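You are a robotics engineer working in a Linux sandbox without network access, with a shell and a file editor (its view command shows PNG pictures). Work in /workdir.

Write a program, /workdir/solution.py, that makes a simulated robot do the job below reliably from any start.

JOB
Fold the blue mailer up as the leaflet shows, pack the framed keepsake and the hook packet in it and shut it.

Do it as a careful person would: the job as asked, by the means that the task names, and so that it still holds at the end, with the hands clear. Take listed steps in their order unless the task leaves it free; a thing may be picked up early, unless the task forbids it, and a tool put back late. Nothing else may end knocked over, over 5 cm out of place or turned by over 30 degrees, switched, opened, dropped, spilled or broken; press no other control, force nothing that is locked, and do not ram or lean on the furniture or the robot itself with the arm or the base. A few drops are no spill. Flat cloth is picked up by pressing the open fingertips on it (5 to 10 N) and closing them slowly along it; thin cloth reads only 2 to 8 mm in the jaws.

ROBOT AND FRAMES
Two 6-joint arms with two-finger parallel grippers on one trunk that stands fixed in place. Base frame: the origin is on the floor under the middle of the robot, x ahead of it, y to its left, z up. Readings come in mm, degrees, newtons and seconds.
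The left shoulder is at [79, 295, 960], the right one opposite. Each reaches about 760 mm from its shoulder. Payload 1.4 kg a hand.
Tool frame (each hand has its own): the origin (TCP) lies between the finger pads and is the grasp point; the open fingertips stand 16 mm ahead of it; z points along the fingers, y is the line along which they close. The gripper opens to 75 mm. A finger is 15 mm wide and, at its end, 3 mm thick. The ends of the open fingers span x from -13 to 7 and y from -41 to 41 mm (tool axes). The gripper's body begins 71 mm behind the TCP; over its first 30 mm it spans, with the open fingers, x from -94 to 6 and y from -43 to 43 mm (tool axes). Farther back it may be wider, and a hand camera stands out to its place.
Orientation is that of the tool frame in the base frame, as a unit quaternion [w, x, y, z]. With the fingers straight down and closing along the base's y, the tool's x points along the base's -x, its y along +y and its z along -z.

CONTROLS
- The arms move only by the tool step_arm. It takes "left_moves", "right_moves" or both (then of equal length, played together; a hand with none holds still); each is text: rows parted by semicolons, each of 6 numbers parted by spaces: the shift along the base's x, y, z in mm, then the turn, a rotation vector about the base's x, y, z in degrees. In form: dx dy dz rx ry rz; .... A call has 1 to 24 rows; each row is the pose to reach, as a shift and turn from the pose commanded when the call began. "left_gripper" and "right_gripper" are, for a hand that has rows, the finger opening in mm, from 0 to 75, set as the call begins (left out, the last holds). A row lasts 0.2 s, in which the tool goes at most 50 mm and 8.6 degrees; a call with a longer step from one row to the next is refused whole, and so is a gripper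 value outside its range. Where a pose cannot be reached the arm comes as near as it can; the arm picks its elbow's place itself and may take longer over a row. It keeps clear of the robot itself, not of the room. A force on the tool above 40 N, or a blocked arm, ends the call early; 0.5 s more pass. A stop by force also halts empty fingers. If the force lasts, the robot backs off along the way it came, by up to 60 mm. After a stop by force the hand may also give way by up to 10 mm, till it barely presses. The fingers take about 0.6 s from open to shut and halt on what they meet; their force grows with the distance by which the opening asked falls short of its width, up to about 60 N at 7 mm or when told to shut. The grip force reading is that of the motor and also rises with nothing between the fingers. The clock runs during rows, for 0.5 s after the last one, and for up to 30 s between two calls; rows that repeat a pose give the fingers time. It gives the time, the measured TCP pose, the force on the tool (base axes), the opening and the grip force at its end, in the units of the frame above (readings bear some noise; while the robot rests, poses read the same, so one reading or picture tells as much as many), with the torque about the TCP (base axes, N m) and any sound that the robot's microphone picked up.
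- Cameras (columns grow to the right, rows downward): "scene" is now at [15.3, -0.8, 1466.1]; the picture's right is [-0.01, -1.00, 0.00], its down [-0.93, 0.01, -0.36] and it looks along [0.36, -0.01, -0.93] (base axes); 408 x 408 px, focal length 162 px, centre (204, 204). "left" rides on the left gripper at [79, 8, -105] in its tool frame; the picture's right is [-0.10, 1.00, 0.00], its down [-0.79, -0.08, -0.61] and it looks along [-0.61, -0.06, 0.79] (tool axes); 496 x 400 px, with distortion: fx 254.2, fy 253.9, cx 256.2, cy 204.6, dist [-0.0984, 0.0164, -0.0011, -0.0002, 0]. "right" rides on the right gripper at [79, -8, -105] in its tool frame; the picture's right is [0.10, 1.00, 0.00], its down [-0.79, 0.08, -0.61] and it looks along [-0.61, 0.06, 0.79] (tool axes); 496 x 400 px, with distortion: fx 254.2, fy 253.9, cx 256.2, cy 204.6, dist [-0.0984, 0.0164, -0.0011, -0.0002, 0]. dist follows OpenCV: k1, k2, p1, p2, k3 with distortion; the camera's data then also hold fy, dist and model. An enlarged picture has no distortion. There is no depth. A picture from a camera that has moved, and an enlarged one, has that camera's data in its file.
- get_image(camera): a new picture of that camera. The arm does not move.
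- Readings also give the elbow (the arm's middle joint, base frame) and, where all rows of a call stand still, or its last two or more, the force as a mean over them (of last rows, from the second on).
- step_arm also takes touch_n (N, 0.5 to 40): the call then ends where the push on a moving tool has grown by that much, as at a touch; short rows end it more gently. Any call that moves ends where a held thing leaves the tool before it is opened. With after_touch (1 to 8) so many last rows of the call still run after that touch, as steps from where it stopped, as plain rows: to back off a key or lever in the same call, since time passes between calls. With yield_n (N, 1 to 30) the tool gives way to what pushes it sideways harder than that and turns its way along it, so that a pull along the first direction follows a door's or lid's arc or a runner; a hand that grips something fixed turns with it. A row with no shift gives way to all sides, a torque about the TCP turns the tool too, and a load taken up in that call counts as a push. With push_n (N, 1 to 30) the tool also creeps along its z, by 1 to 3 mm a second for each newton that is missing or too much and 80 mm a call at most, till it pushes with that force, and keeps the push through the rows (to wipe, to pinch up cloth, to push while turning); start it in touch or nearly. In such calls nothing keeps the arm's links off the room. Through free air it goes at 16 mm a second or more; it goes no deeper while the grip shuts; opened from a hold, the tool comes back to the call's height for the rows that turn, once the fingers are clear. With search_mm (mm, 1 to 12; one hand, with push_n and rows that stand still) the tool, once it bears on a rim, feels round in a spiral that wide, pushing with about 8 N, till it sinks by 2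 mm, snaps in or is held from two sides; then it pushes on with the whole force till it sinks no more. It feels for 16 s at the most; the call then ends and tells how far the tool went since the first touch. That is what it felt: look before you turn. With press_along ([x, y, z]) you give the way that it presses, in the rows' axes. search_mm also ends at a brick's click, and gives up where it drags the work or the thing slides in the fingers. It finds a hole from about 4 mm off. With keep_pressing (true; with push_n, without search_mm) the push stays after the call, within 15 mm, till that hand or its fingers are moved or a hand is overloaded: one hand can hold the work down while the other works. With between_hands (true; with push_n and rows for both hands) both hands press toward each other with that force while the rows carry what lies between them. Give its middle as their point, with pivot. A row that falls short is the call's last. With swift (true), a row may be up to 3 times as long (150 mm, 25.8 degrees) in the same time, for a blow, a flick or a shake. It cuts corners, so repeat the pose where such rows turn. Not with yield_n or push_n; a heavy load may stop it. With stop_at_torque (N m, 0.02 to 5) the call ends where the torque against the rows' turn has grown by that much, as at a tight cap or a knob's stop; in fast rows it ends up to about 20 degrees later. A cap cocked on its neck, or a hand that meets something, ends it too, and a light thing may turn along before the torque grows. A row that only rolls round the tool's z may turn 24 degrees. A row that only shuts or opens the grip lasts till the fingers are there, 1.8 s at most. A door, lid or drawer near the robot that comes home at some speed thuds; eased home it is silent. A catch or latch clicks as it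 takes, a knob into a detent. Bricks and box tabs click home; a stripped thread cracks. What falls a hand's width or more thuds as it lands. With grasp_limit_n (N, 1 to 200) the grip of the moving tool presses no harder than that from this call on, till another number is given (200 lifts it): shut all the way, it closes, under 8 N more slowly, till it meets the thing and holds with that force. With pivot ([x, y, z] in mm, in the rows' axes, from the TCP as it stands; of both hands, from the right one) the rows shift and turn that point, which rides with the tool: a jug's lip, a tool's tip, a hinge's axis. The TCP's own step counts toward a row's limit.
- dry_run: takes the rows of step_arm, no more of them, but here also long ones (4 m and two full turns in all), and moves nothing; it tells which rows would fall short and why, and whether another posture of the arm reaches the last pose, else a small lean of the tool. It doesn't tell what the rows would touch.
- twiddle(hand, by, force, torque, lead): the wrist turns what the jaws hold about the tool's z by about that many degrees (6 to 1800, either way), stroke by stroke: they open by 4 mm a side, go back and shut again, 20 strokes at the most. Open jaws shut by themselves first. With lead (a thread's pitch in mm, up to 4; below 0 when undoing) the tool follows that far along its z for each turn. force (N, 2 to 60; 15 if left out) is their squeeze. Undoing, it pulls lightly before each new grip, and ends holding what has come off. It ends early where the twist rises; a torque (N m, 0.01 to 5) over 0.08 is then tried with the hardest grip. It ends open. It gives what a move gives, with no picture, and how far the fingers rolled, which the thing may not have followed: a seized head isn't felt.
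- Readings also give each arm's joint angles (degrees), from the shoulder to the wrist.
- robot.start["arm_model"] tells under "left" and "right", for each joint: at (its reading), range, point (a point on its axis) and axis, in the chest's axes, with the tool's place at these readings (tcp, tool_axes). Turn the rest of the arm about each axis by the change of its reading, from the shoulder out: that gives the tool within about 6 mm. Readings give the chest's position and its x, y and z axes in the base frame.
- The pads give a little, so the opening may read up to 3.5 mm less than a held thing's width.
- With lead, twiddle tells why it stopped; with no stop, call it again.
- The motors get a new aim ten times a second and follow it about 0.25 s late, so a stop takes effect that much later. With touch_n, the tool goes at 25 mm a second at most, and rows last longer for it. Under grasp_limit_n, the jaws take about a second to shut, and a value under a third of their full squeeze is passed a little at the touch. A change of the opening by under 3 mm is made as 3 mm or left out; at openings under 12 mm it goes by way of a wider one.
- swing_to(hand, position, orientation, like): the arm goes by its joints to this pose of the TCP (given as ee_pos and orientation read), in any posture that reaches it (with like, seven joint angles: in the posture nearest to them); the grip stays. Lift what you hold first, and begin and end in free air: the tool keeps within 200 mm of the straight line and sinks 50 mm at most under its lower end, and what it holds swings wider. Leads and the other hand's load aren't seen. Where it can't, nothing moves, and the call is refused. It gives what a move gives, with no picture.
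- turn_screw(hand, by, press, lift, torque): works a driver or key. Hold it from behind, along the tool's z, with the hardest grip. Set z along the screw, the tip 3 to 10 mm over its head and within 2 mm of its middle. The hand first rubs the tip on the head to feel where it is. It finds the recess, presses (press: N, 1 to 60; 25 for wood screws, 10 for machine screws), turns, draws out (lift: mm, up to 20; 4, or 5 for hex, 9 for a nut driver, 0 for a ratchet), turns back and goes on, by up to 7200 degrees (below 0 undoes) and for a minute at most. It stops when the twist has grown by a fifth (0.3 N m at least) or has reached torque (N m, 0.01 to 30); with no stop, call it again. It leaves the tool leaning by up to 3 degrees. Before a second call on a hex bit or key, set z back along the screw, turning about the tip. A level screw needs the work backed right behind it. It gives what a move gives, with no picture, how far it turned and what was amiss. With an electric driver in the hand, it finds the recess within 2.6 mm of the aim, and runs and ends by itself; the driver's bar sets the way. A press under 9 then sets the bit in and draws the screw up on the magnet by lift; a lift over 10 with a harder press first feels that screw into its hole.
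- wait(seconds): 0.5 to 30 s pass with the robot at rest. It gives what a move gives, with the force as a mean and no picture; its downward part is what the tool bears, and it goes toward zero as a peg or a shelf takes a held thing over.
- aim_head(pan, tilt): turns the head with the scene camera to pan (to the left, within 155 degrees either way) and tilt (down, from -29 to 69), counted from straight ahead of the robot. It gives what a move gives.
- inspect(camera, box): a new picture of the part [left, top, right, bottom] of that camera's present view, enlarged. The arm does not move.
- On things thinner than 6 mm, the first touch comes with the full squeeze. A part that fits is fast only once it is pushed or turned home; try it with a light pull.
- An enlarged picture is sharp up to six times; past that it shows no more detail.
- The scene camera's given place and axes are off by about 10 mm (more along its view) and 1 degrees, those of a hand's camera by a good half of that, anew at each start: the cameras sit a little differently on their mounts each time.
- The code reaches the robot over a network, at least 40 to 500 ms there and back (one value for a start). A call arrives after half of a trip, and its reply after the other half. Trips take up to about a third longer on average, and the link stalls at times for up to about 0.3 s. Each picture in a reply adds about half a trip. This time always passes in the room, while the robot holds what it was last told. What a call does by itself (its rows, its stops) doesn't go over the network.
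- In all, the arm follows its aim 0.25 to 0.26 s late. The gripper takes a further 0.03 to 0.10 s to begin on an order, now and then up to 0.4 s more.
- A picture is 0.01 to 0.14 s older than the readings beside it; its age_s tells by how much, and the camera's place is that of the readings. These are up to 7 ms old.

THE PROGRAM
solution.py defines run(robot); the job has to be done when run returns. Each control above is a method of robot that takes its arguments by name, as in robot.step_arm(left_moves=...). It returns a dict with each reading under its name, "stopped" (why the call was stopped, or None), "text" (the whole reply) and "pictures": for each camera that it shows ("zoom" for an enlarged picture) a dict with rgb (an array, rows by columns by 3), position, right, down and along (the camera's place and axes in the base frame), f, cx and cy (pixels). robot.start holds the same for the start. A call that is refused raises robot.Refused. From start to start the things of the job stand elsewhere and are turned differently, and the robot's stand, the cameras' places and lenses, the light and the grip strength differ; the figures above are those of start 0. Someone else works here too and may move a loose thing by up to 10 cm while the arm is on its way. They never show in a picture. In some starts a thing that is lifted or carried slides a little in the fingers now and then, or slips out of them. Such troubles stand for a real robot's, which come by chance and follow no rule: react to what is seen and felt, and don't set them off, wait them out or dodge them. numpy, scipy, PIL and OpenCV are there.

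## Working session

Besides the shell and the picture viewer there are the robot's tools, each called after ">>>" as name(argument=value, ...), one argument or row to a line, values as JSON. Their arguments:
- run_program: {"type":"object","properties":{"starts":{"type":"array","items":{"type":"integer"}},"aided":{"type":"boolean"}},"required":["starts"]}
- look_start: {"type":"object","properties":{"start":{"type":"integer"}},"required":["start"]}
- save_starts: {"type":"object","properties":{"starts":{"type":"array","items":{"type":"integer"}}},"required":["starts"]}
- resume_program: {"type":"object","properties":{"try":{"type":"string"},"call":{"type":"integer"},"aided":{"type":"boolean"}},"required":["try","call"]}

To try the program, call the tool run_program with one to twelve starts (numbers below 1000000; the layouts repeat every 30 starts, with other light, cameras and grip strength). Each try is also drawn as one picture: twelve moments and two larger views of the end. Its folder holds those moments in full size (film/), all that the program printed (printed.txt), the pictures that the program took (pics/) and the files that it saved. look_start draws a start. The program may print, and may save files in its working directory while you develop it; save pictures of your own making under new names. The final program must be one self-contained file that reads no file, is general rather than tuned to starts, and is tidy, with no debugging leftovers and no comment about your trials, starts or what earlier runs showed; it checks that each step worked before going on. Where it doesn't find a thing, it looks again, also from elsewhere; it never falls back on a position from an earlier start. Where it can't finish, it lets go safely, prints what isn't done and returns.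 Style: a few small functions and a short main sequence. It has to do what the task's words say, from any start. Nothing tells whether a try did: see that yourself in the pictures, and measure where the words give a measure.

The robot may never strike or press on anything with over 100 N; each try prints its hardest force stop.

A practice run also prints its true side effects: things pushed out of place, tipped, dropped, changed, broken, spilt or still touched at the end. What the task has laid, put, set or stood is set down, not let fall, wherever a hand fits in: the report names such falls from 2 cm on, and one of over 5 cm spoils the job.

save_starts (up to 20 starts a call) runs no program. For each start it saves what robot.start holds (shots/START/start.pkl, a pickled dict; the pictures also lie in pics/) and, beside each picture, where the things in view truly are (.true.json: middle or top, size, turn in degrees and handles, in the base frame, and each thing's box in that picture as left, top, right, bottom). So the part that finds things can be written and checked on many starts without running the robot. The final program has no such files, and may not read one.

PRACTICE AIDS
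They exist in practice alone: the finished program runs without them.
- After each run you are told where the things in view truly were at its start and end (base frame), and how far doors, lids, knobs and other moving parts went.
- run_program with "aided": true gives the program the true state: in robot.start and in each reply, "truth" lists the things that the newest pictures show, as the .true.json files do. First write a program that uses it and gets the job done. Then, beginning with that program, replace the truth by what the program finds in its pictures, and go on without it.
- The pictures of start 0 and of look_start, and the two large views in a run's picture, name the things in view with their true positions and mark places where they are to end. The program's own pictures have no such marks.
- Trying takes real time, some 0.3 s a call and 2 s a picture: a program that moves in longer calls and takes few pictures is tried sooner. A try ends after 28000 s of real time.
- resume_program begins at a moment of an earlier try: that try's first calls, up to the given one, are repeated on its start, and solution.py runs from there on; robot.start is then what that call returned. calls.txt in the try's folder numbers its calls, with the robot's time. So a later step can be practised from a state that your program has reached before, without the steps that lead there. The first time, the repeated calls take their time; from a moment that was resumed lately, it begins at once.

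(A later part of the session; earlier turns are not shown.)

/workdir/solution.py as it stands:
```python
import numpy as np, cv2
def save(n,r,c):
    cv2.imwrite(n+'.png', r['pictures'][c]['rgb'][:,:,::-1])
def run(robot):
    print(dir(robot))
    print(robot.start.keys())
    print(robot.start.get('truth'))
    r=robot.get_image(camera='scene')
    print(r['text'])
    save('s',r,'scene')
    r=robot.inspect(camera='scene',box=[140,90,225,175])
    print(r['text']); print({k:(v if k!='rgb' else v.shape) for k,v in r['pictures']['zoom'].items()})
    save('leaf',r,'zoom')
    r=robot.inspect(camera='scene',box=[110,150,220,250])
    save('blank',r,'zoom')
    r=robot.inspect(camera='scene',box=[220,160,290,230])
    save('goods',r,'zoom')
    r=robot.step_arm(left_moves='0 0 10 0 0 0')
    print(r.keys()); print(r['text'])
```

View /tmp/a.png

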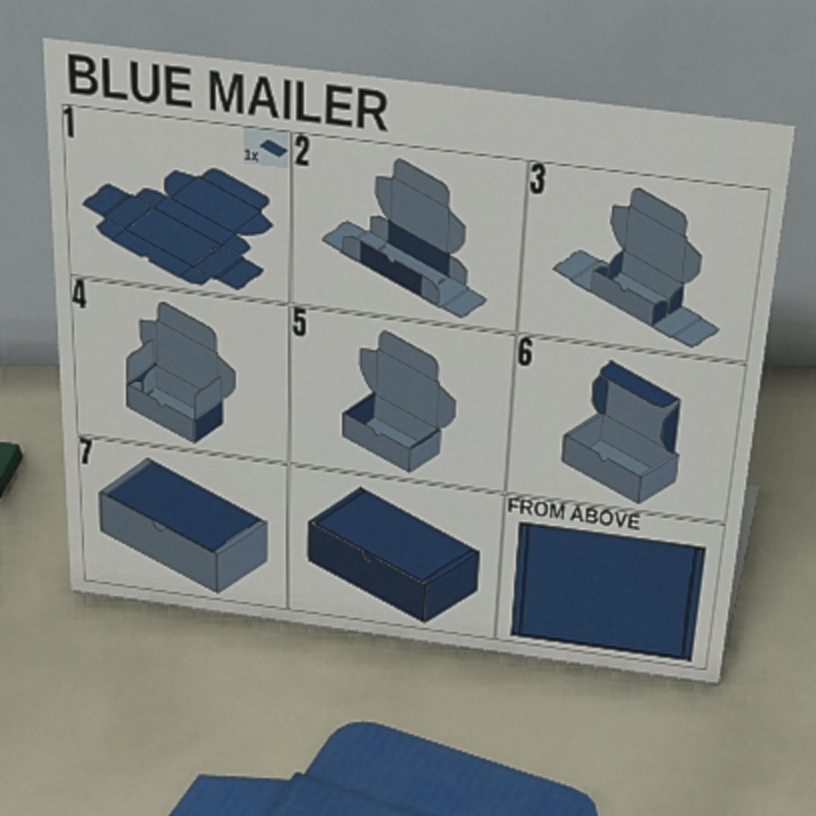

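View /tmp/b.png

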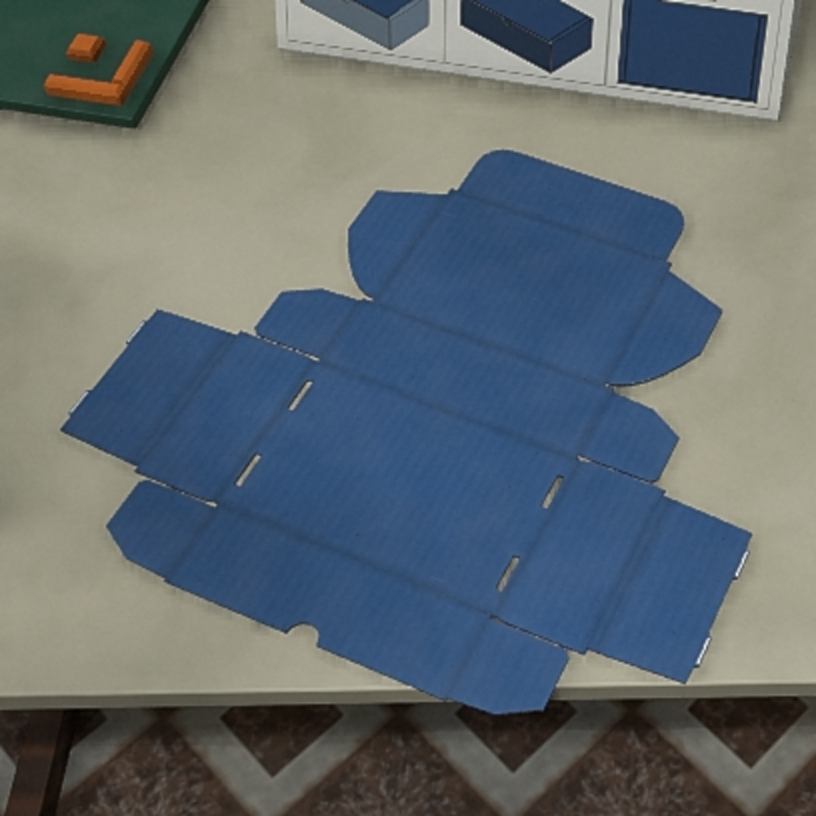

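```bash
cd /workdir; cat > /tmp/a.py <<'E'
import json,pickle,numpy as np, collections
acc=collections.defaultdict(list)
for s in range(30):
    things={}
    cnt=[]
    for c in ['scene','left','right']:
        T=json.load(open(f'shots/{s}/pics/000_{c}.true.json'))['things']
        cnt.append(len(T))
        for t in T: things[t['name']]=t
    m=things['blue mailer']
    a=np.radians(m['yaw']+90)
    # refine the yaw
    R=np.array([[np.cos(a),np.sin(a)],[-np.sin(a),np.cos(a)]])
    for n,t in things.items():
        if 'pivot' in t:
            f=lambda p:R@(np.array(p[:2])-m['centre'][:2])
            acc[n].append(np.r_[f(t['centre']),f(t['pivot']),f(t['handles'][0]) if 'handles' in t else [0,0]])
        if n=='blue mailer inside': acc[n].append(R@(np.array(t['top'][:2])-m['centre'][:2]))
    if s in (0,9,12): print(s,cnt)
for n,v in sorted(acc.items()): print(n,len(v),np.round(np.mean(v,0),1))
E
python3 /tmp/a.py; python3 -c "
import cv2
print(cv2.imread('/workdir/runs/003_start9/film/00_0s.png').shape, cv2.imread('/workdir/runs/003_start9/film.png').shape, cv2.__version__)
import scipy,numpy;print(scipy.__version__,numpy.__version__)"; python3 -c "import matplotlib" ; python3 -c "import mujoco"; which gcc g++ cc
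```

```text
0 [16, 16, 16]
9 [11, 11, 11]
12 [11, 11, 11]
blue mailer back wall 24 [92.2  0.1 61.5  0.   0.   0. ]
blue mailer front wall 29 [-91.7  -0.1 -61.5   0.1   0.    0. ]
blue mailer inside 30 [ 4. -0.]
blue mailer left back ear 26 [ 90.6 127.3  92.8  99.9  86.8 149.3]
blue mailer left front ear 30 [-90.7 127.3 -92.8  99.8 -86.7 149.4]
blue mailer left inner wall 24 [-1.000e-01  2.010e+02 -2.000e-01  1.710e+02 -2.000e-01  2.233e+02]
blue mailer left lid wing 3 [183.8 114.4 180.9  91.4 196.8 135.6]
blue mailer left outer wall 30 [-1.000e-01  1.339e+02 -1.000e-01  1.032e+02  0.000e+00  0.000e+00]
blue mailer left wall top 30 [ -0.  167.9   0.  164.3   0.    0. ]
blue mailer lid 4 [ 1.825e+02 -0.000e+00  1.225e+02 -1.000e-01  0.000e+00  0.000e+00]
blue mailer right back ear 23 [  90.6 -127.4   92.9  -99.9   86.8 -149.4]
blue mailer right front ear 23 [ -90.8 -127.4  -92.7  -99.9  -86.7 -149.4]
blue mailer right inner wall 22 [-2.000e-01 -2.010e+02 -1.000e-01 -1.711e+02  0.000e+00 -2.234e+02]
blue mailer right lid wing 2 [ 183.  -115.6  180.1  -93.1  196.1 -137.3]
blue mailer right outer wall 23 [   0.  -134.    -0.  -103.3    0.     0. ]
blue mailer right wall top 23 [-1.000e-01 -1.679e+02  0.000e+00 -1.643e+02  0.000e+00  0.000e+00]
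(400, 640, 3) (1000, 1280, 3) 4.12.0
1.16.1 2.3.5Traceback (most recent call last):
  File "<string>", line 1, in <module>
    import matplotlib
ModuleNotFoundError: No module named 'matplotlib'
which: no gcc in (/usr/local/sbin:/usr/local/bin:/usr/sbin:/usr/bin:/sbin:/bin)
which: no g++ in (/usr/local/sbin:/usr/local/bin:/usr/sbin:/usr/bin:/sbin:/bin)
which: no cc in (/usr/local/sbin:/usr/local/bin:/usr/sbin:/usr/bin:/sbin:/bin)
```

View /workdir/runs/003_start9/film.png

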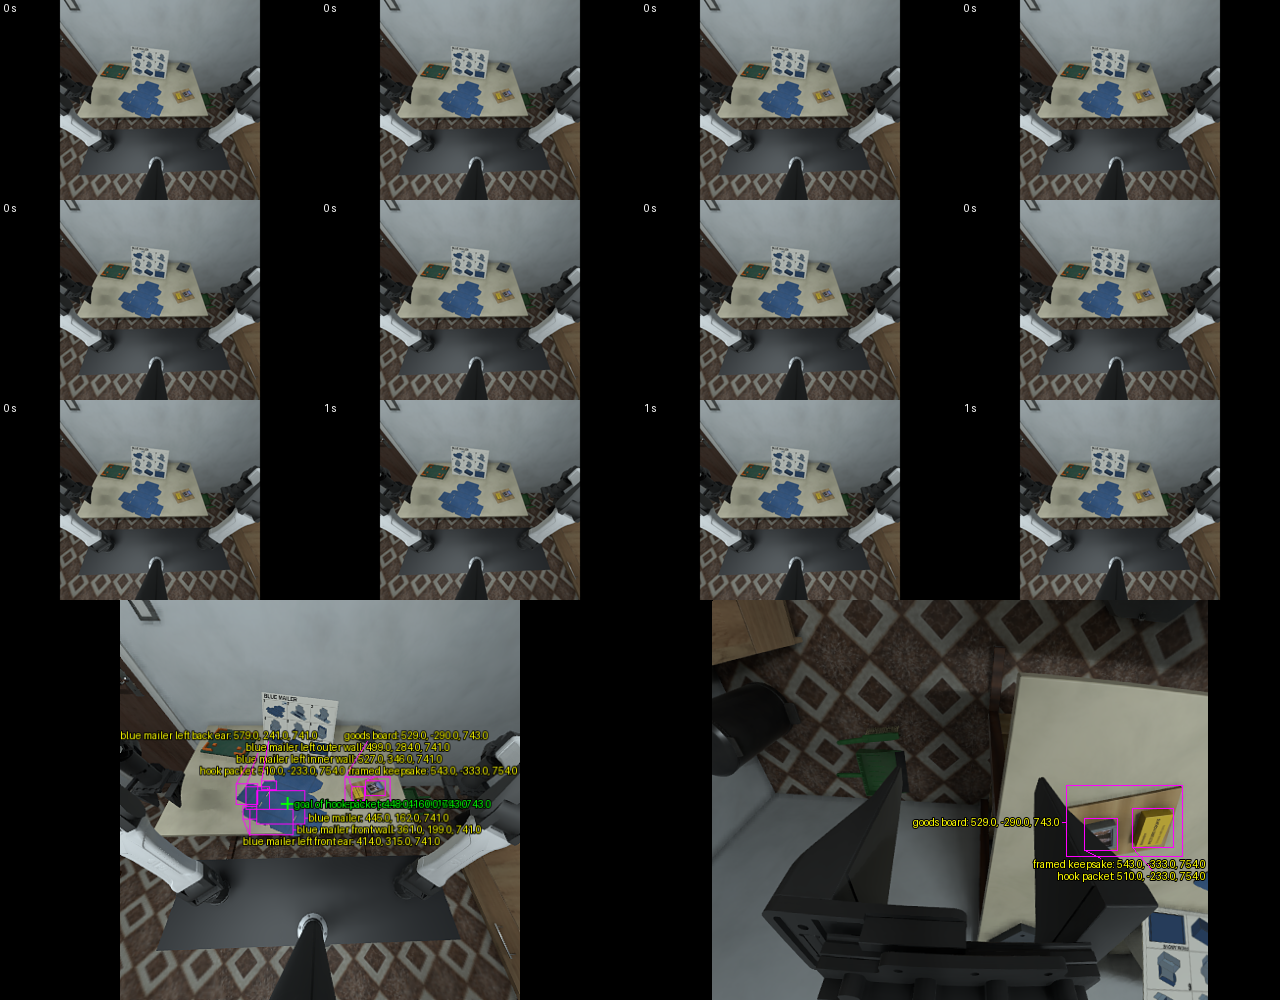

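```bash
mkdir -p /workdir/dev && cd /workdir/dev && cat > kin.py <<'E'
import numpy as np, cv2, time
from scipy.spatial.transform import Rotation as Rot
np.set_printoptions(precision=1, suppress=True, linewidth=170)

def rotv(v):
    return Rot.from_rotvec(np.asarray(v, float), degrees=True).as_matrix()
def pose(R=np.eye(3), p=(0, 0, 0)):
    T = np.eye(4); T[:3, :3] = R; T[:3, 3] = p
    return T
def about(point, axis, deg):
    R = rotv(np.asarray(axis, float) * deg)
    return pose(R, np.asarray(point) - R @ np.asarray(point))
def turn_of(R):
    return Rot.from_matrix(R).as_rotvec(degrees=True)
def read_pose(r, h):
    w, x, y, z = r[h + '_orientation']
    return pose(Rot.from_quat([x, y, z, w]).as_matrix(), r[h + '_ee_pos'])
J6 = [0, 1, 3, 4, 5, 6]
class Kin:
    def __init__(s, start, h):
        m = start['arm_model'][h]
        C = np.array(start['chest axes']).T; c = np.array(start['chest position'])
        s.at = np.array(m['at'])[J6]; s.range = np.array(m['range'])[J6]
        s.pt = np.array(m['point'])[J6] @ C.T + c
        s.ax = np.array(m['axis'])[J6] @ C.T
        s.ax /= np.linalg.norm(s.ax, axis=1)[:, None]
        U, _, V = np.linalg.svd(C @ np.array(m['tool_axes']).T)
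        s.T0 = pose(U @ V, C @ m['tcp'] + c)
    def frames(s, q):
        T = np.eye(4); out = []
        for i in range(6):
            T = T @ about(s.pt[i], s.ax[i], q[i] - s.at[i]); out.append(T)
        return out
    def fk(s, q):
        return s.frames(q)[-1] @ s.T0
    def jac(s, q):
        F = s.frames(q); T = F[-1] @ s.T0; J = np.zeros((6, 6))
        for i, A in enumerate(F):
            a = A[:3, :3] @ s.ax[i]; p = A[:3, :3] @ s.pt[i] + A[:3, 3]
            J[:3, i] = np.cross(a, T[:3, 3] - p) * np.pi / 180; J[3:, i] = a
        return T, J
    def ik(s, T, q0, n=40):
        q = np.array(q0, float)
        for _ in range(n):
            A, J = s.jac(q)
            e = np.r_[T[:3, 3] - A[:3, 3], turn_of(T[:3, :3] @ A[:3, :3].T)]
            if np.abs(e).max() < .02: break
            d = np.linalg.solve(J.T @ J + .01 * np.eye(6), J.T @ e)
            d *= min(1, 20 / np.abs(d).max())
            q = np.clip(q + d, s.range[:, 0], s.range[:, 1])
        return q, np.abs(e).max()
def joints(r, h):
    return np.array(r[h + '_joint angles'])[J6]
E
cat > /tmp/a.py <<'E'
import sys; sys.path.insert(0,'/workdir/dev')
from kin import *
import pickle
S=[pickle.load(open(f'/workdir/shots/{s}/start.pkl','rb')) for s in range(30)]
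for h in ['left','right']:
    k=Kin(S[0],h)
    for s in [0,1,2,9,17]:
        T=k.fk(joints(S[s],h)); A=read_pose(S[s],h)
        print(h,s,T[:3,3]-A[:3,3],turn_of(T[:3,:3]@A[:3,:3].T))
k=Kin(S[0],'left')
D=np.diag([-1.,1,-1])
for x in (200,300,400,500,600,700):
    print(x,[ (np.round(q).astype(int).tolist() if e<.5 else None) for q,e in (k.ik(pose(D,(x,y,760)),k.at) for y in (-100,100,300))])
q=np.array([0,0,90,0,90,0.]);F=k.frames(q)
for i in range(6): print(F[i][:3,:3]@k.pt[i]+F[i][:3,3],np.round(F[i][:3,:3]@k.ax[i],2))
print(k.fk(q))
E
python3 /tmp/a.py
```

```text
left 0 [-0.4  0.   0.4] [-0.  -0.   0.1]
left 1 [0.1 0.  0.2] [ 0.  -0.1  0. ]
left 2 [0.  0.4 0.2] [0.1 0.  0.1]
left 9 [-0.6  0.2 -0.1] [-0. -0.  0.]
left 17 [-0.3  0.3  0. ] [-0.  -0.  -0.1]
right 0 [-0.3 -0.1  0.5] [-0.1 -0.1 -0. ]
right 1 [-0.2  0.3 -0. ] [-0.   0.1 -0.1]
right 2 [ 0.1  0.8 -0.3] [0.1 0.1 0. ]
right 9 [ 0.1 -0.2  0.3] [-0.1 -0.1 -0.1]
right 17 [-0.2  0.3  0.2] [-0.   0.1 -0. ]
200 [[65, 50, 84, 46, 90, 65], [47, 23, 135, 23, 90, 47], [0, 9, 156, 15, 90, 0]]
300 [[55, 62, 61, 57, 90, 55], [35, 34, 114, 31, 90, 35], [0, 25, 131, 24, 90, 0]]
400 [None, [28, 49, 87, 44, 90, 28], [0, 40, 103, 36, 90, 0]]
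500 [None, [22, 74, 37, 69, 90, 22], [0, 60, 65, 55, 90, 0]]
600 [None, None, None]
700 [None, None, None]
[ 59.8 300.1 919.2] [ 0.  0. -1.]
[ 79.7 300.1 960.1] [-0.  1.  0.]
[  79.7  300.1 1224.1] [-0.  1.  0.]
[ 324.8  300.2 1284.1] [-0.  1.  0.]
[ 398.8  300.2 1323.6] [-0. -0.  1.]
[ 434.1  300.3 1284.2] [-1. -0.  0.]
[[  -0.    -0.     1.   565. ]
 [   0.     1.     0.   300.3]
 [  -1.     0.    -0.  1240.1]
 [   0.     0.     0.     1. ]]
```

```bash
cd /workdir/dev && cat > base.py <<'E'
import pickle
class Bot:
    def __init__(s, robot):
        s.robot = robot; s.r = robot.start
        s.kin = {h: Kin(START if 'arm_model' not in robot.start else robot.start, h) for h in ('left', 'right')}
        s.cmd = {h: read_pose(s.r, h) for h in s.kin}
        s.log = []; s.n = 0
    def call(s, name, **kw):
        r = getattr(s.robot, name)(**kw); s.n += 1
        if 'left_ee_pos' in r: s.r = r
        s.log.append((name, kw, {k: v for k, v in r.items() if k not in ('pictures',)}, {h: s.cmd[h].copy() for h in s.cmd}))
        return r
    def at(s, h): return read_pose(s.r, h)
    def rows(s, paths, **kw):
        for h, P in paths.items():
            A = s.cmd[h]
            kw[h + '_moves'] = ';'.join(' '.join('%.2f' % x for x in np.r_[T[:3, 3] - A[:3, 3], turn_of(T[:3, :3] @ A[:3, :3].T)]) for T in P)
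            s.cmd[h] = P[-1]
        r = s.call('step_arm', **kw)
        if r['stopped']: print('STOP', r['stopped'])
        return r
    def go(s, step=40, turn=7, hold=0, **kw):
        goals = {h: kw.pop(h) for h in ('left', 'right') if h in kw}
        n = 1
        for h, T in goals.items():
            A = s.cmd[h]
            n = max(n, int(np.ceil(max(np.linalg.norm(T[:3, 3] - A[:3, 3]) / step, np.linalg.norm(turn_of(T[:3, :3] @ A[:3, :3].T)) / turn))))
        P = {h: [lerp(s.cmd[h], T, (i + 1) / n) for i in range(n)] + [T] * hold for h, T in goals.items()}
        for i in range(0, n + hold, 24):
            r = s.rows({h: p[i:i + 24] for h, p in P.items()}, **kw)
            if r['stopped']: break
        return r
    def pic(s, cam, box=None, name=None):
        r = s.call('inspect', camera=cam, box=[int(x) for x in box]) if box is not None else s.call('get_image', camera=cam)
        p = r['pictures']['zoom' if box is not None else cam]
        if name:
            cv2.imwrite(name + '.png', p['rgb'][:, :, ::-1])
            pickle.dump((p, s.r if 'pictures' not in s.r else {k: v for k, v in s.r.items() if k != 'pictures'}, r.get('truth')), open(name + '.pkl', 'wb'))
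        return p
    def dump(s): pickle.dump(s.log, open('log.pkl', 'wb'))
def lerp(A, B, t):
    return pose(rotv(turn_of(B[:3, :3] @ A[:3, :3].T) * t) @ A[:3, :3], A[:3, 3] + t * (B[:3, 3] - A[:3, 3]))
DOWN = np.diag([-1., 1, -1])
def project(c, P):
    d = np.asarray(P, float) - c['position']
    x, y, z = d @ c['right'], d @ c['down'], d @ c['along']
    x, y = x / z, y / z
    if 'dist' in c:
        k1, k2, p1, p2, k3 = c['dist']; r2 = x * x + y * y; g = 1 + k1 * r2 + k2 * r2 * r2
        x, y = x * g + 2 * p1 * x * y + p2 * (r2 + 2 * x * x), y * g + p1 * (r2 + 2 * y * y) + 2 * p2 * x * y
    return np.stack([c['cx'] + c['f'] * x, c['cy'] + c.get('fy', c['f']) * y], -1)
def zoom_at(b, P, half=34, name=None):
    c = b.scene
    u, v = np.clip(project(c, P), half, 408 - half)
    return b.pic('scene', [u - half, v - half, u + half, v + half], name)
E
cat > mk.sh <<'E'
#!/bin/bash
cd /workdir/dev; cat kin.py base.py "$@" > ../solution.py; python3 -m py_compile ../solution.py
E
chmod +x mk.sh
cat > e1.py <<'E'
def run(robot):
    b=Bot(robot); b.scene=robot.start['pictures']['scene']
    m=[t for t in robot.start['truth'] if t['name']=='blue mailer'][0]
    B=pose(rotv([0,0,m['yaw']+90]),m['centre'])
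    for i,(u,v) in enumerate([(0,110),(0,-110),(170,0),(0,0)]):
        zoom_at(b,(B@[u,v,0,1])[:3],name=f'bl{i}')
    b.pic('scene',[150,95,218,163],name='leaf')
    zoom_at(b,[529,-290,750],name='goods')
    b.go(left=pose(DOWN,(330,250,950)))
    b.go(left=pose(rotv([0,0,-45])@DOWN,(400,130,860)))
    b.pic('left',name='h0')
    b.pic('left',[100,60,400,300],name='h0z')
    k=b.kin['left']
    # gripper seen from several sides
    poses=[pose(rotv([0,0,-60])@rotv([0,-80,0])@DOWN,(400,-20,1000)),
           pose(rotv([0,0,-60])@rotv([0,-80,0])@DOWN@rotv([0,0,80]),(400,-20,1000)),
           pose(rotv([0,0,-60])@rotv([0,-80,0])@DOWN@rotv([0,0,-80]),(400,-20,1000))]
    for i,T in enumerate(poses):
        print(k.ik(T,joints(b.r,'left')))
        for g in (75,0):
            r=b.go(left=T,left_gripper=g,hold=3)
            print(b.at('left')[:3,3],r['left_joint angles'],r['left_opening'])
            zoom_at(b,(T@[-20,0,-60,1])[:3],half=45,name=f'g{i}_{g}')
            if i==0: b.pic('left',name=f'hg{g}')
    b.dump()
E
./mk.sh e1.py
```

```text
(no output)
```

>>> run_program(
  starts=[9],
  aided=true,
)

```text
start 9: the program ran to its end; ended at 25 s after 25 calls; force stops 0; side effects: none; picture: runs/004_start9/film.png
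truly, at the start (base frame, mm): blue mailer middle [445.0, 162.0, 741.0], turned -114.0 degrees; framed keepsake middle [543.0, -333.0, 754.0], turned -158.0 degrees; blue mailer inside top [448.0, 160.0, 743.0], turned -114.0 degrees; hook packet middle [510.0, -233.0, 754.0], turned -167.0 degrees; blue mailer left front ear middle [414.0, 315.0, 741.0], turned to -0.0 degrees (shut 90.0, open 0.0); blue mailer left inner wall middle [527.0, 346.0, 741.0], turned to 0.0 degrees (shut 90.0, open 0.0); blue mailer left wall top middle [513.0, 315.0, 741.0], turned to 0.0 degrees (shut 90.0, open 0.0); blue mailer left outer wall middle [499.0, 284.0, 741.0], turned to 0.0 degrees (shut 90.0, open 0.0); blue mailer front wall middle [361.0, 199.0, 741.0], turned to 0.0 degrees (shut 90.0, open 0.0); goods board middle [529.0, -290.0, 743.0], turned -162.0 degrees; blue mailer left back ear middle [579.0, 241.0, 741.0], turned to 0.0 degrees (shut 90.0, open 0.0)
truly, at the end (base frame, mm): blue mailer middle [445.0, 162.0, 741.0], turned -114.0 degrees; framed keepsake middle [543.0, -333.0, 754.0], turned -158.0 degrees; blue mailer inside top [448.0, 160.0, 743.0], turned -114.0 degrees; hook packet middle [510.0, -233.0, 754.0], turned -167.0 degrees; blue mailer right inner wall middle [363.0, -22.0, 741.0], turned to 0.0 degrees (shut 90.0, open 0.0); blue mailer right wall top middle [376.0, 9.0, 741.0], turned to 0.0 degrees (shut 90.0, open 0.0); blue mailer right outer wall middle [390.0, 40.0, 741.0], turned to 0.0 degrees (shut 90.0, open 0.0); blue mailer right back ear middle [476.0, 9.0, 741.0], turned to 0.0 degrees (shut 90.0, open 0.0); blue mailer right front ear middle [310.0, 83.0, 741.0], turned to -0.0 degrees (shut 90.0, open 0.0); blue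 mailer right lid wing middle [566.0, -18.0, 741.0], turned to 0.0 degrees (shut 90.0, open 0.0); blue mailer back wall middle [529.0, 124.0, 741.0], turned to -0.0 degrees (shut 90.0, open 0.0); blue mailer front wall middle [361.0, 199.0, 741.0], turned to 0.0 degrees (shut 90.0, open 0.0); blue mailer lid middle [611.0, 88.0, 741.0], turned to -0.0 degrees (shut 90.0, open 0.0); goods board middle [529.0, -290.0, 743.0], turned -162.0 degrees; blue mailer tuck flap middle [691.0, 52.0, 741.0], turned to -0.0 degrees (shut 90.0, open 0.0); blue mailer left lid wing middle [659.0, 192.0, 741.0], turned to 0.0 degrees (shut 90.0, open 0.0)
truly, parts that move: blue mailer left front ear turns from 90 (shut) to 0 (open) degrees: -0 at the start, -0 to -0 on the way, -0 at the end; blue mailer left inner wall turns from 90 (shut) to 0 (open) degrees: 0 at the start, 0 to 0 on the way, 0 at the end; blue mailer left wall top turns from 90 (shut) to 0 (open) degrees: 0 at the start, 0 to 0 on the way, 0 at the end; blue mailer left outer wall turns from 90 (shut) to 0 (open) degrees: 0 at the start, 0 to 0 on the way, 0 at the end; blue mailer front wall turns from 90 (shut) to 0 (open) degrees: 0 at the start, 0 to 0 on the way, 0 at the end; blue mailer left back ear turns from 90 (shut) to 0 (open) degrees: 0 at the start, 0 to 0 on the way, 0 at the end; blue mailer right front ear turns from 90 (shut) to 0 (open) degrees: -0 at the start, -0 to -0 on the way, -0 at the end; blue mailer right outer wall turns from 90 (shut) to 0 (open) degrees: 0 at the start, 0 to 0 on the way, 0 at the end
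(array([ 35.2,   3.5, 133.2, -35.7,  65.6,  -4.6]), np.float64(0.0007791189182920544))
[ 403.2  -17.5 1000.7] [35.0, 3.4, 0.0, 132.7, -34.6, 66.2, -5.2] 75.0
[ 403.2  -17.5 1001. ] [35.0, 3.4, 0.0, 132.7, -34.7, 66.2, -5.2] 0.0
(array([ 42.3,   5. , 142.2, -46.6,  72.5, -83.2]), np.float64(0.010985357605477475))
[ 401.6  -19.7 1006.2] [41.9, 4.1, 0.0, 141.5, -45.5, 72.0, -82.4] 75.0
[ 401.9  -20.  1007.4] [41.9, 4.2, 0.0, 141.5, -45.9, 72.1, -82.5] 0.0
(array([ 28. ,  11.8, 133.4, -43.5,  58.6,  73.8]), np.float64(0.001357252095609856))
[ 400.5  -21.5 1006.6] [28.4, 10.9, 0.0, 132.9, -42.7, 59.3, 73.3] 75.0
[ 399.8  -21.9 1006.7] [28.4, 10.9, 0.0, 132.9, -42.7, 59.1, 73.3] 0.0
```

```bash
cd /workdir/dev; cat > mont.py <<'E'
import sys,cv2,numpy as np,glob,os
def mont(files,cols=3,out='/tmp/m.png',w=None,gamma=1.0):
    ims=[]
    for f in files:
        im=cv2.imread(f)
        if gamma!=1: im=(255*(im/255.)**gamma).astype(np.uint8)
        if w: im=cv2.resize(im,(w,int(im.shape[0]*w/im.shape[1])),interpolation=cv2.INTER_CUBIC if w>im.shape[1] else cv2.INTER_AREA)
        cv2.putText(im,os.path.basename(f)[:-4],(4,14),0,.5,(0,255,255),1); ims.append(im)
    H=max(i.shape[0] for i in ims);W=max(i.shape[1] for i in ims)
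    ims=[cv2.copyMakeBorder(i,0,H-i.shape[0],0,W-i.shape[1],0) for i in ims]
    while len(ims)%cols: ims.append(np.zeros((H,W,3),np.uint8))
    cv2.imwrite(out,np.vstack([np.hstack(ims[i:i+cols]) for i in range(0,len(ims),cols)]))
if __name__=='__main__':
    import argparse
    a=argparse.ArgumentParser();a.add_argument('f',nargs='+');a.add_argument('-c',type=int,default=3);a.add_argument('-o',default='/tmp/m.png');a.add_argument('-w',type=int);a.add_argument('-g',type=float,default=1)
    a=a.parse_args();mont(a.f,a.c,a.o,a.w,a.g)
E
cd ../runs/004_start9; python3 ../../dev/mont.py g0_75.png g1_75.png g2_75.png g0_0.png g1_0.png g2_0.png -g 0.5 -w 500;  python3 ../../dev/mont.py h0.png h0z.png hg75.png hg0.png goods.png leaf.png -g 0.7 -o /tmp/n.png
```

```text
(no output)
```

View /tmp/m.png

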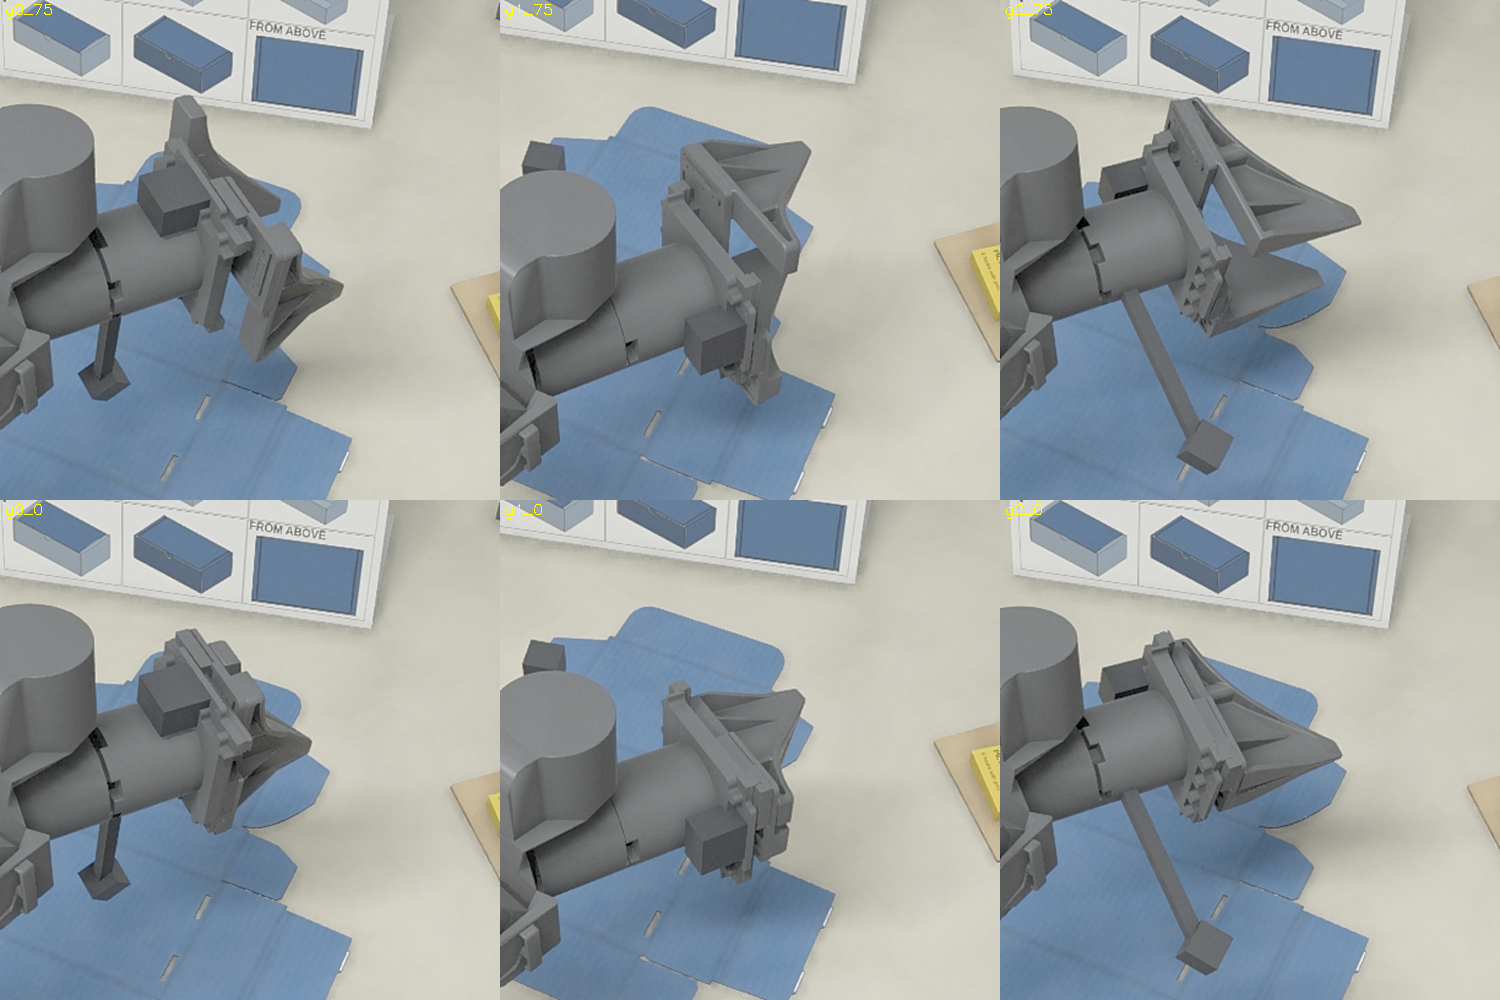

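View /tmp/n.png

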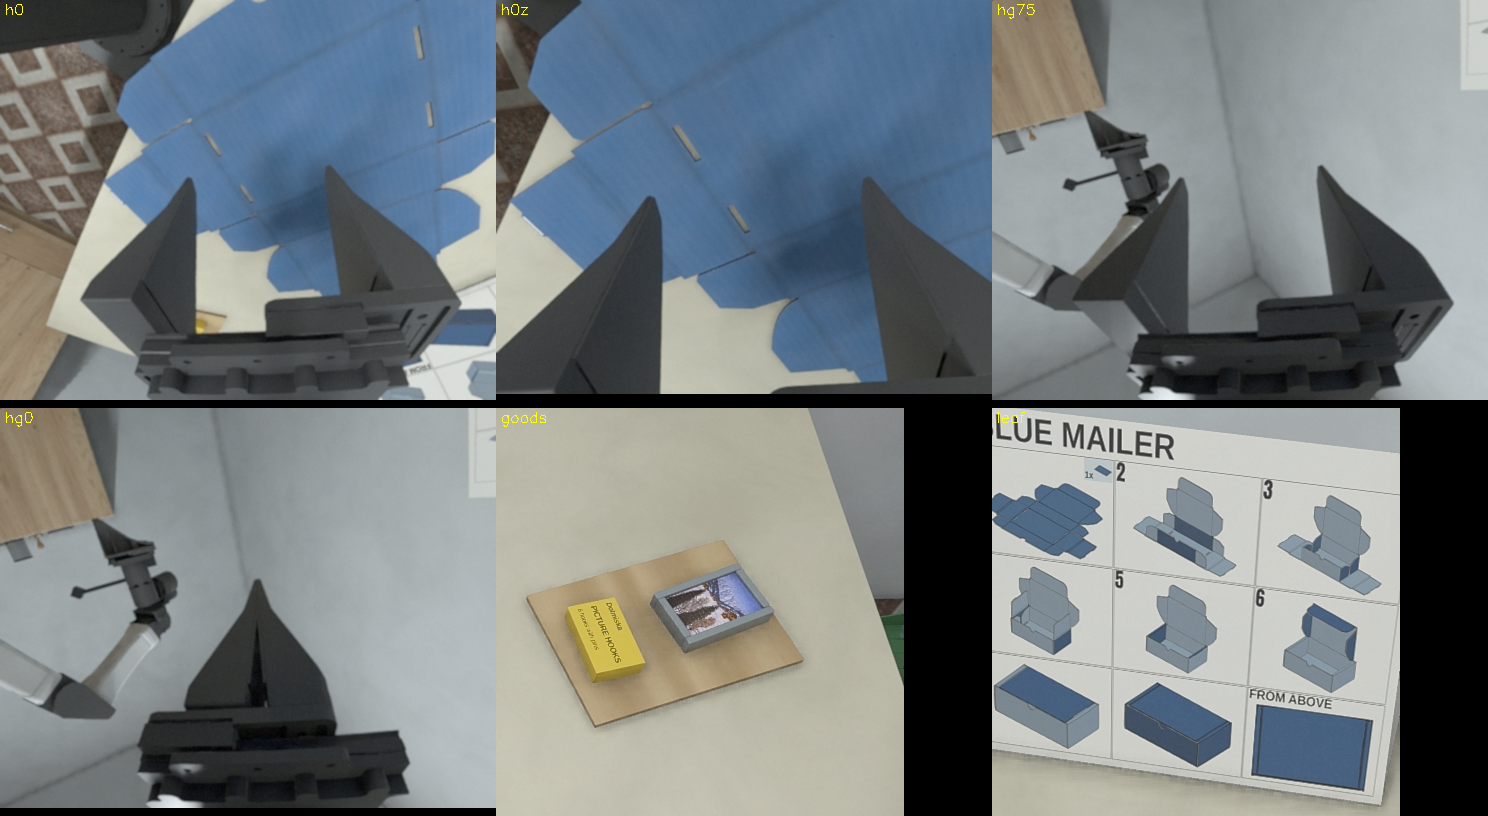

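```bash
cd /workdir/dev; cat > /tmp/a.py <<'E'
import sys; sys.path.insert(0,'/workdir/dev')
exec(open('/workdir/dev/kin.py').read()+open('/workdir/dev/base.py').read())
d='/workdir/runs/004_start9/'
B=pose(rotv([0,0,-24]),(445,162,743))
S=3
U,V=np.meshgrid(np.arange(330,-150,-1/S),np.arange(260,-260,-1/S),indexing='ij')
P=np.stack([U,V,0*U],-1)@B[:3,:3].T+B[:3,3]
acc=np.zeros(U.shape+(3,));w=np.zeros(U.shape)
for i in range(4):
    c,_,_=pickle.load(open(d+f'bl{i}.pkl','rb'))
    uv=project(c,P).astype(np.float32)-.5
    im=cv2.remap(c['rgb'],uv[...,0],uv[...,1],cv2.INTER_CUBIC)
    m=(uv.min(-1)>2)&(uv.max(-1)<405)
    acc[m]+=im[m];w[m]+=1
im=(acc/np.maximum(w,1)[...,None]).astype(np.uint8)
cv2.imwrite('/tmp/rect.png',im[:,:,::-1])
E
python3 /tmp/a.py
```

```text
(no output)
```

View /tmp/rect.png

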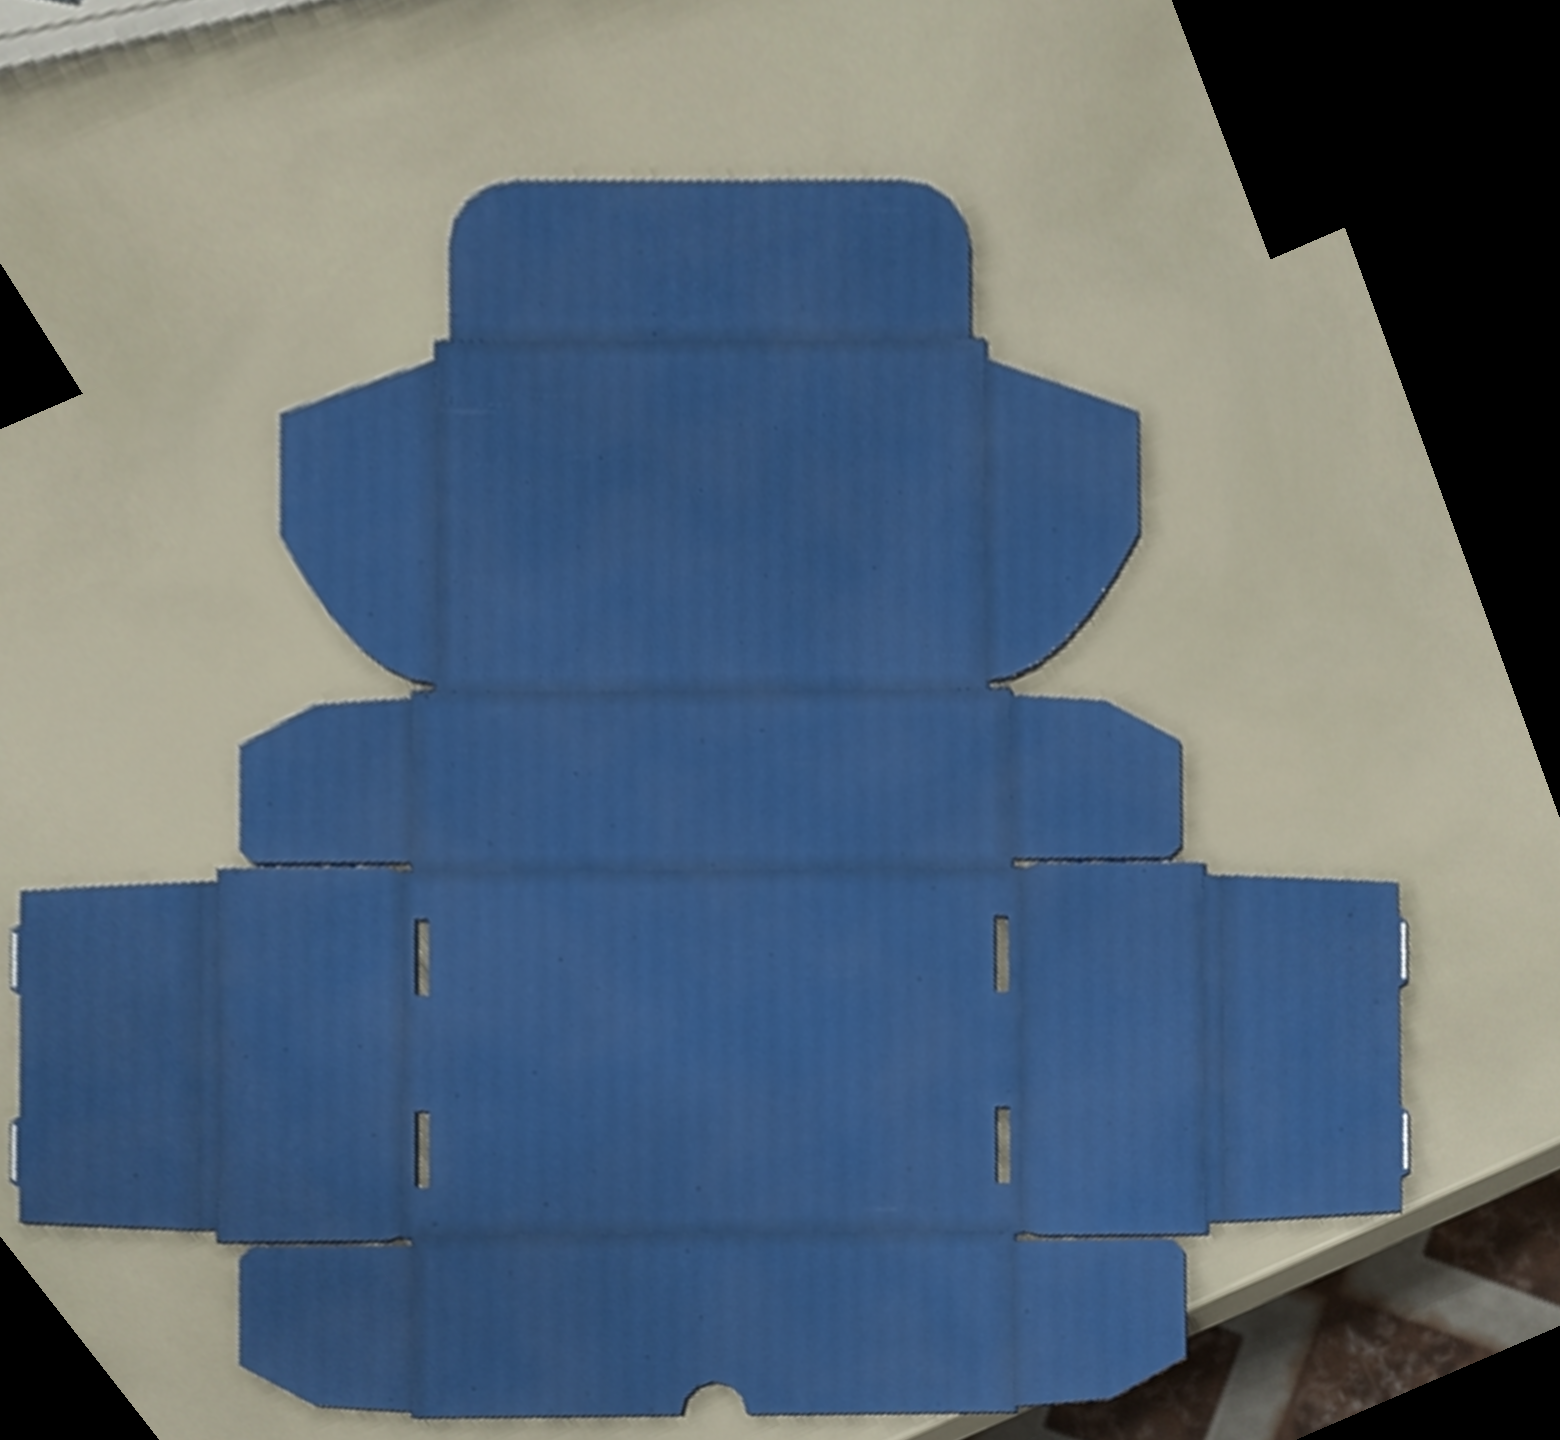

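```bash
cd /workdir/dev && cat >> base.py <<'E'
def truth(b, r=None):
    return {t['name'].replace('blue mailer ', ''): t for t in (r or b.r).get('truth', [])}
def show(b, tag=''):
    T = truth(b); m = T.get('blue mailer')
    ang = ' '.join('%s=%d' % (''.join(w[0] for w in n.split()), t['now']) for n, t in sorted(T.items()) if 'now' in t and abs(t['now']) >= 1)
    print('#%d %s' % (b.n, tag), m and (m['centre'], m['yaw'], m['tilt']), ang)
def hand(b, h, B=np.eye(4)):
    Bi = np.linalg.inv(B); T = Bi @ b.at(h); C = Bi @ b.cmd[h]
    print('   ', h[0], 'tip', (T @ [0, 0, 16, 1])[:3], 'cmd', (C @ [0, 0, 16, 1])[:3], 'F', Bi[:3, :3] @ b.r[h + '_ft_force'], 'op', b.r[h + '_opening'])
def tipT(B, p, R, off=(0, 0, 16)):
    return B @ pose(R, np.asarray(p, float) - R @ np.asarray(off, float))
def settle(b, n=2, **goals):
    b.go(**dict(goals))
    for _ in range(n):
        b.go(**{h: pose(b.cmd[h][:3, :3], b.cmd[h][:3, 3] + T[:3, 3] - b.at(h)[:3, 3]) for h, T in goals.items()})
E
cat > e2.py <<'E'
def run(robot):
    b=Bot(robot); b.scene=robot.start['pictures']['scene']
    m=truth(b)['blue mailer']
    B=pose(rotv([0,0,m['yaw']+90]),m['centre'][:2]+[740])
    RL=rotv([-20,0,0])@DOWN; RR=rotv([30,0,0])@DOWN
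    b.go(left=tipT(B,(-20,60,30),RL),right=tipT(B,(0,-255,30),RR),left_gripper=0,right_gripper=0)
    hand(b,'left',B);hand(b,'right',B)
    for z in (15,10,5,0,-5,-10):
        b.go(left=tipT(B,(-20,60,z),RL),right=tipT(B,(0,-255,z),RR))
        hand(b,'left',B);hand(b,'right',B)
    b.pic('right',name='r0'); zoom_at(b,B[:3,3]+[0,-150,0],50,name='s0')
    b.go(right=tipT(B,(0,-255,-2),RR),left=tipT(B,(-20,60,-15),RL))
    for v in (-240,-230,-220,-215):
        b.go(right=tipT(B,(0,v,-2),RR)); hand(b,'right',B); show(b)
    b.pic('right',name='r1'); zoom_at(b,B[:3,3]+[0,-150,0],50,name='s1')
    for v,z in ((-215,5),(-215,12),(-212,20),(-205,30),(-195,35),(-180,40)):
        b.go(right=tipT(B,(0,v,z),RR)); hand(b,'right',B); show(b)
    b.pic('right',name='r2'); zoom_at(b,B[:3,3]+[0,-150,0],50,name='s2')
    b.go(right=tipT(B,(0,-260,40),RR)); show(b)
    b.call('wait',seconds=3); show(b)
    b.dump()
E
./mk.sh e2.py
```

```text
(no output)
```

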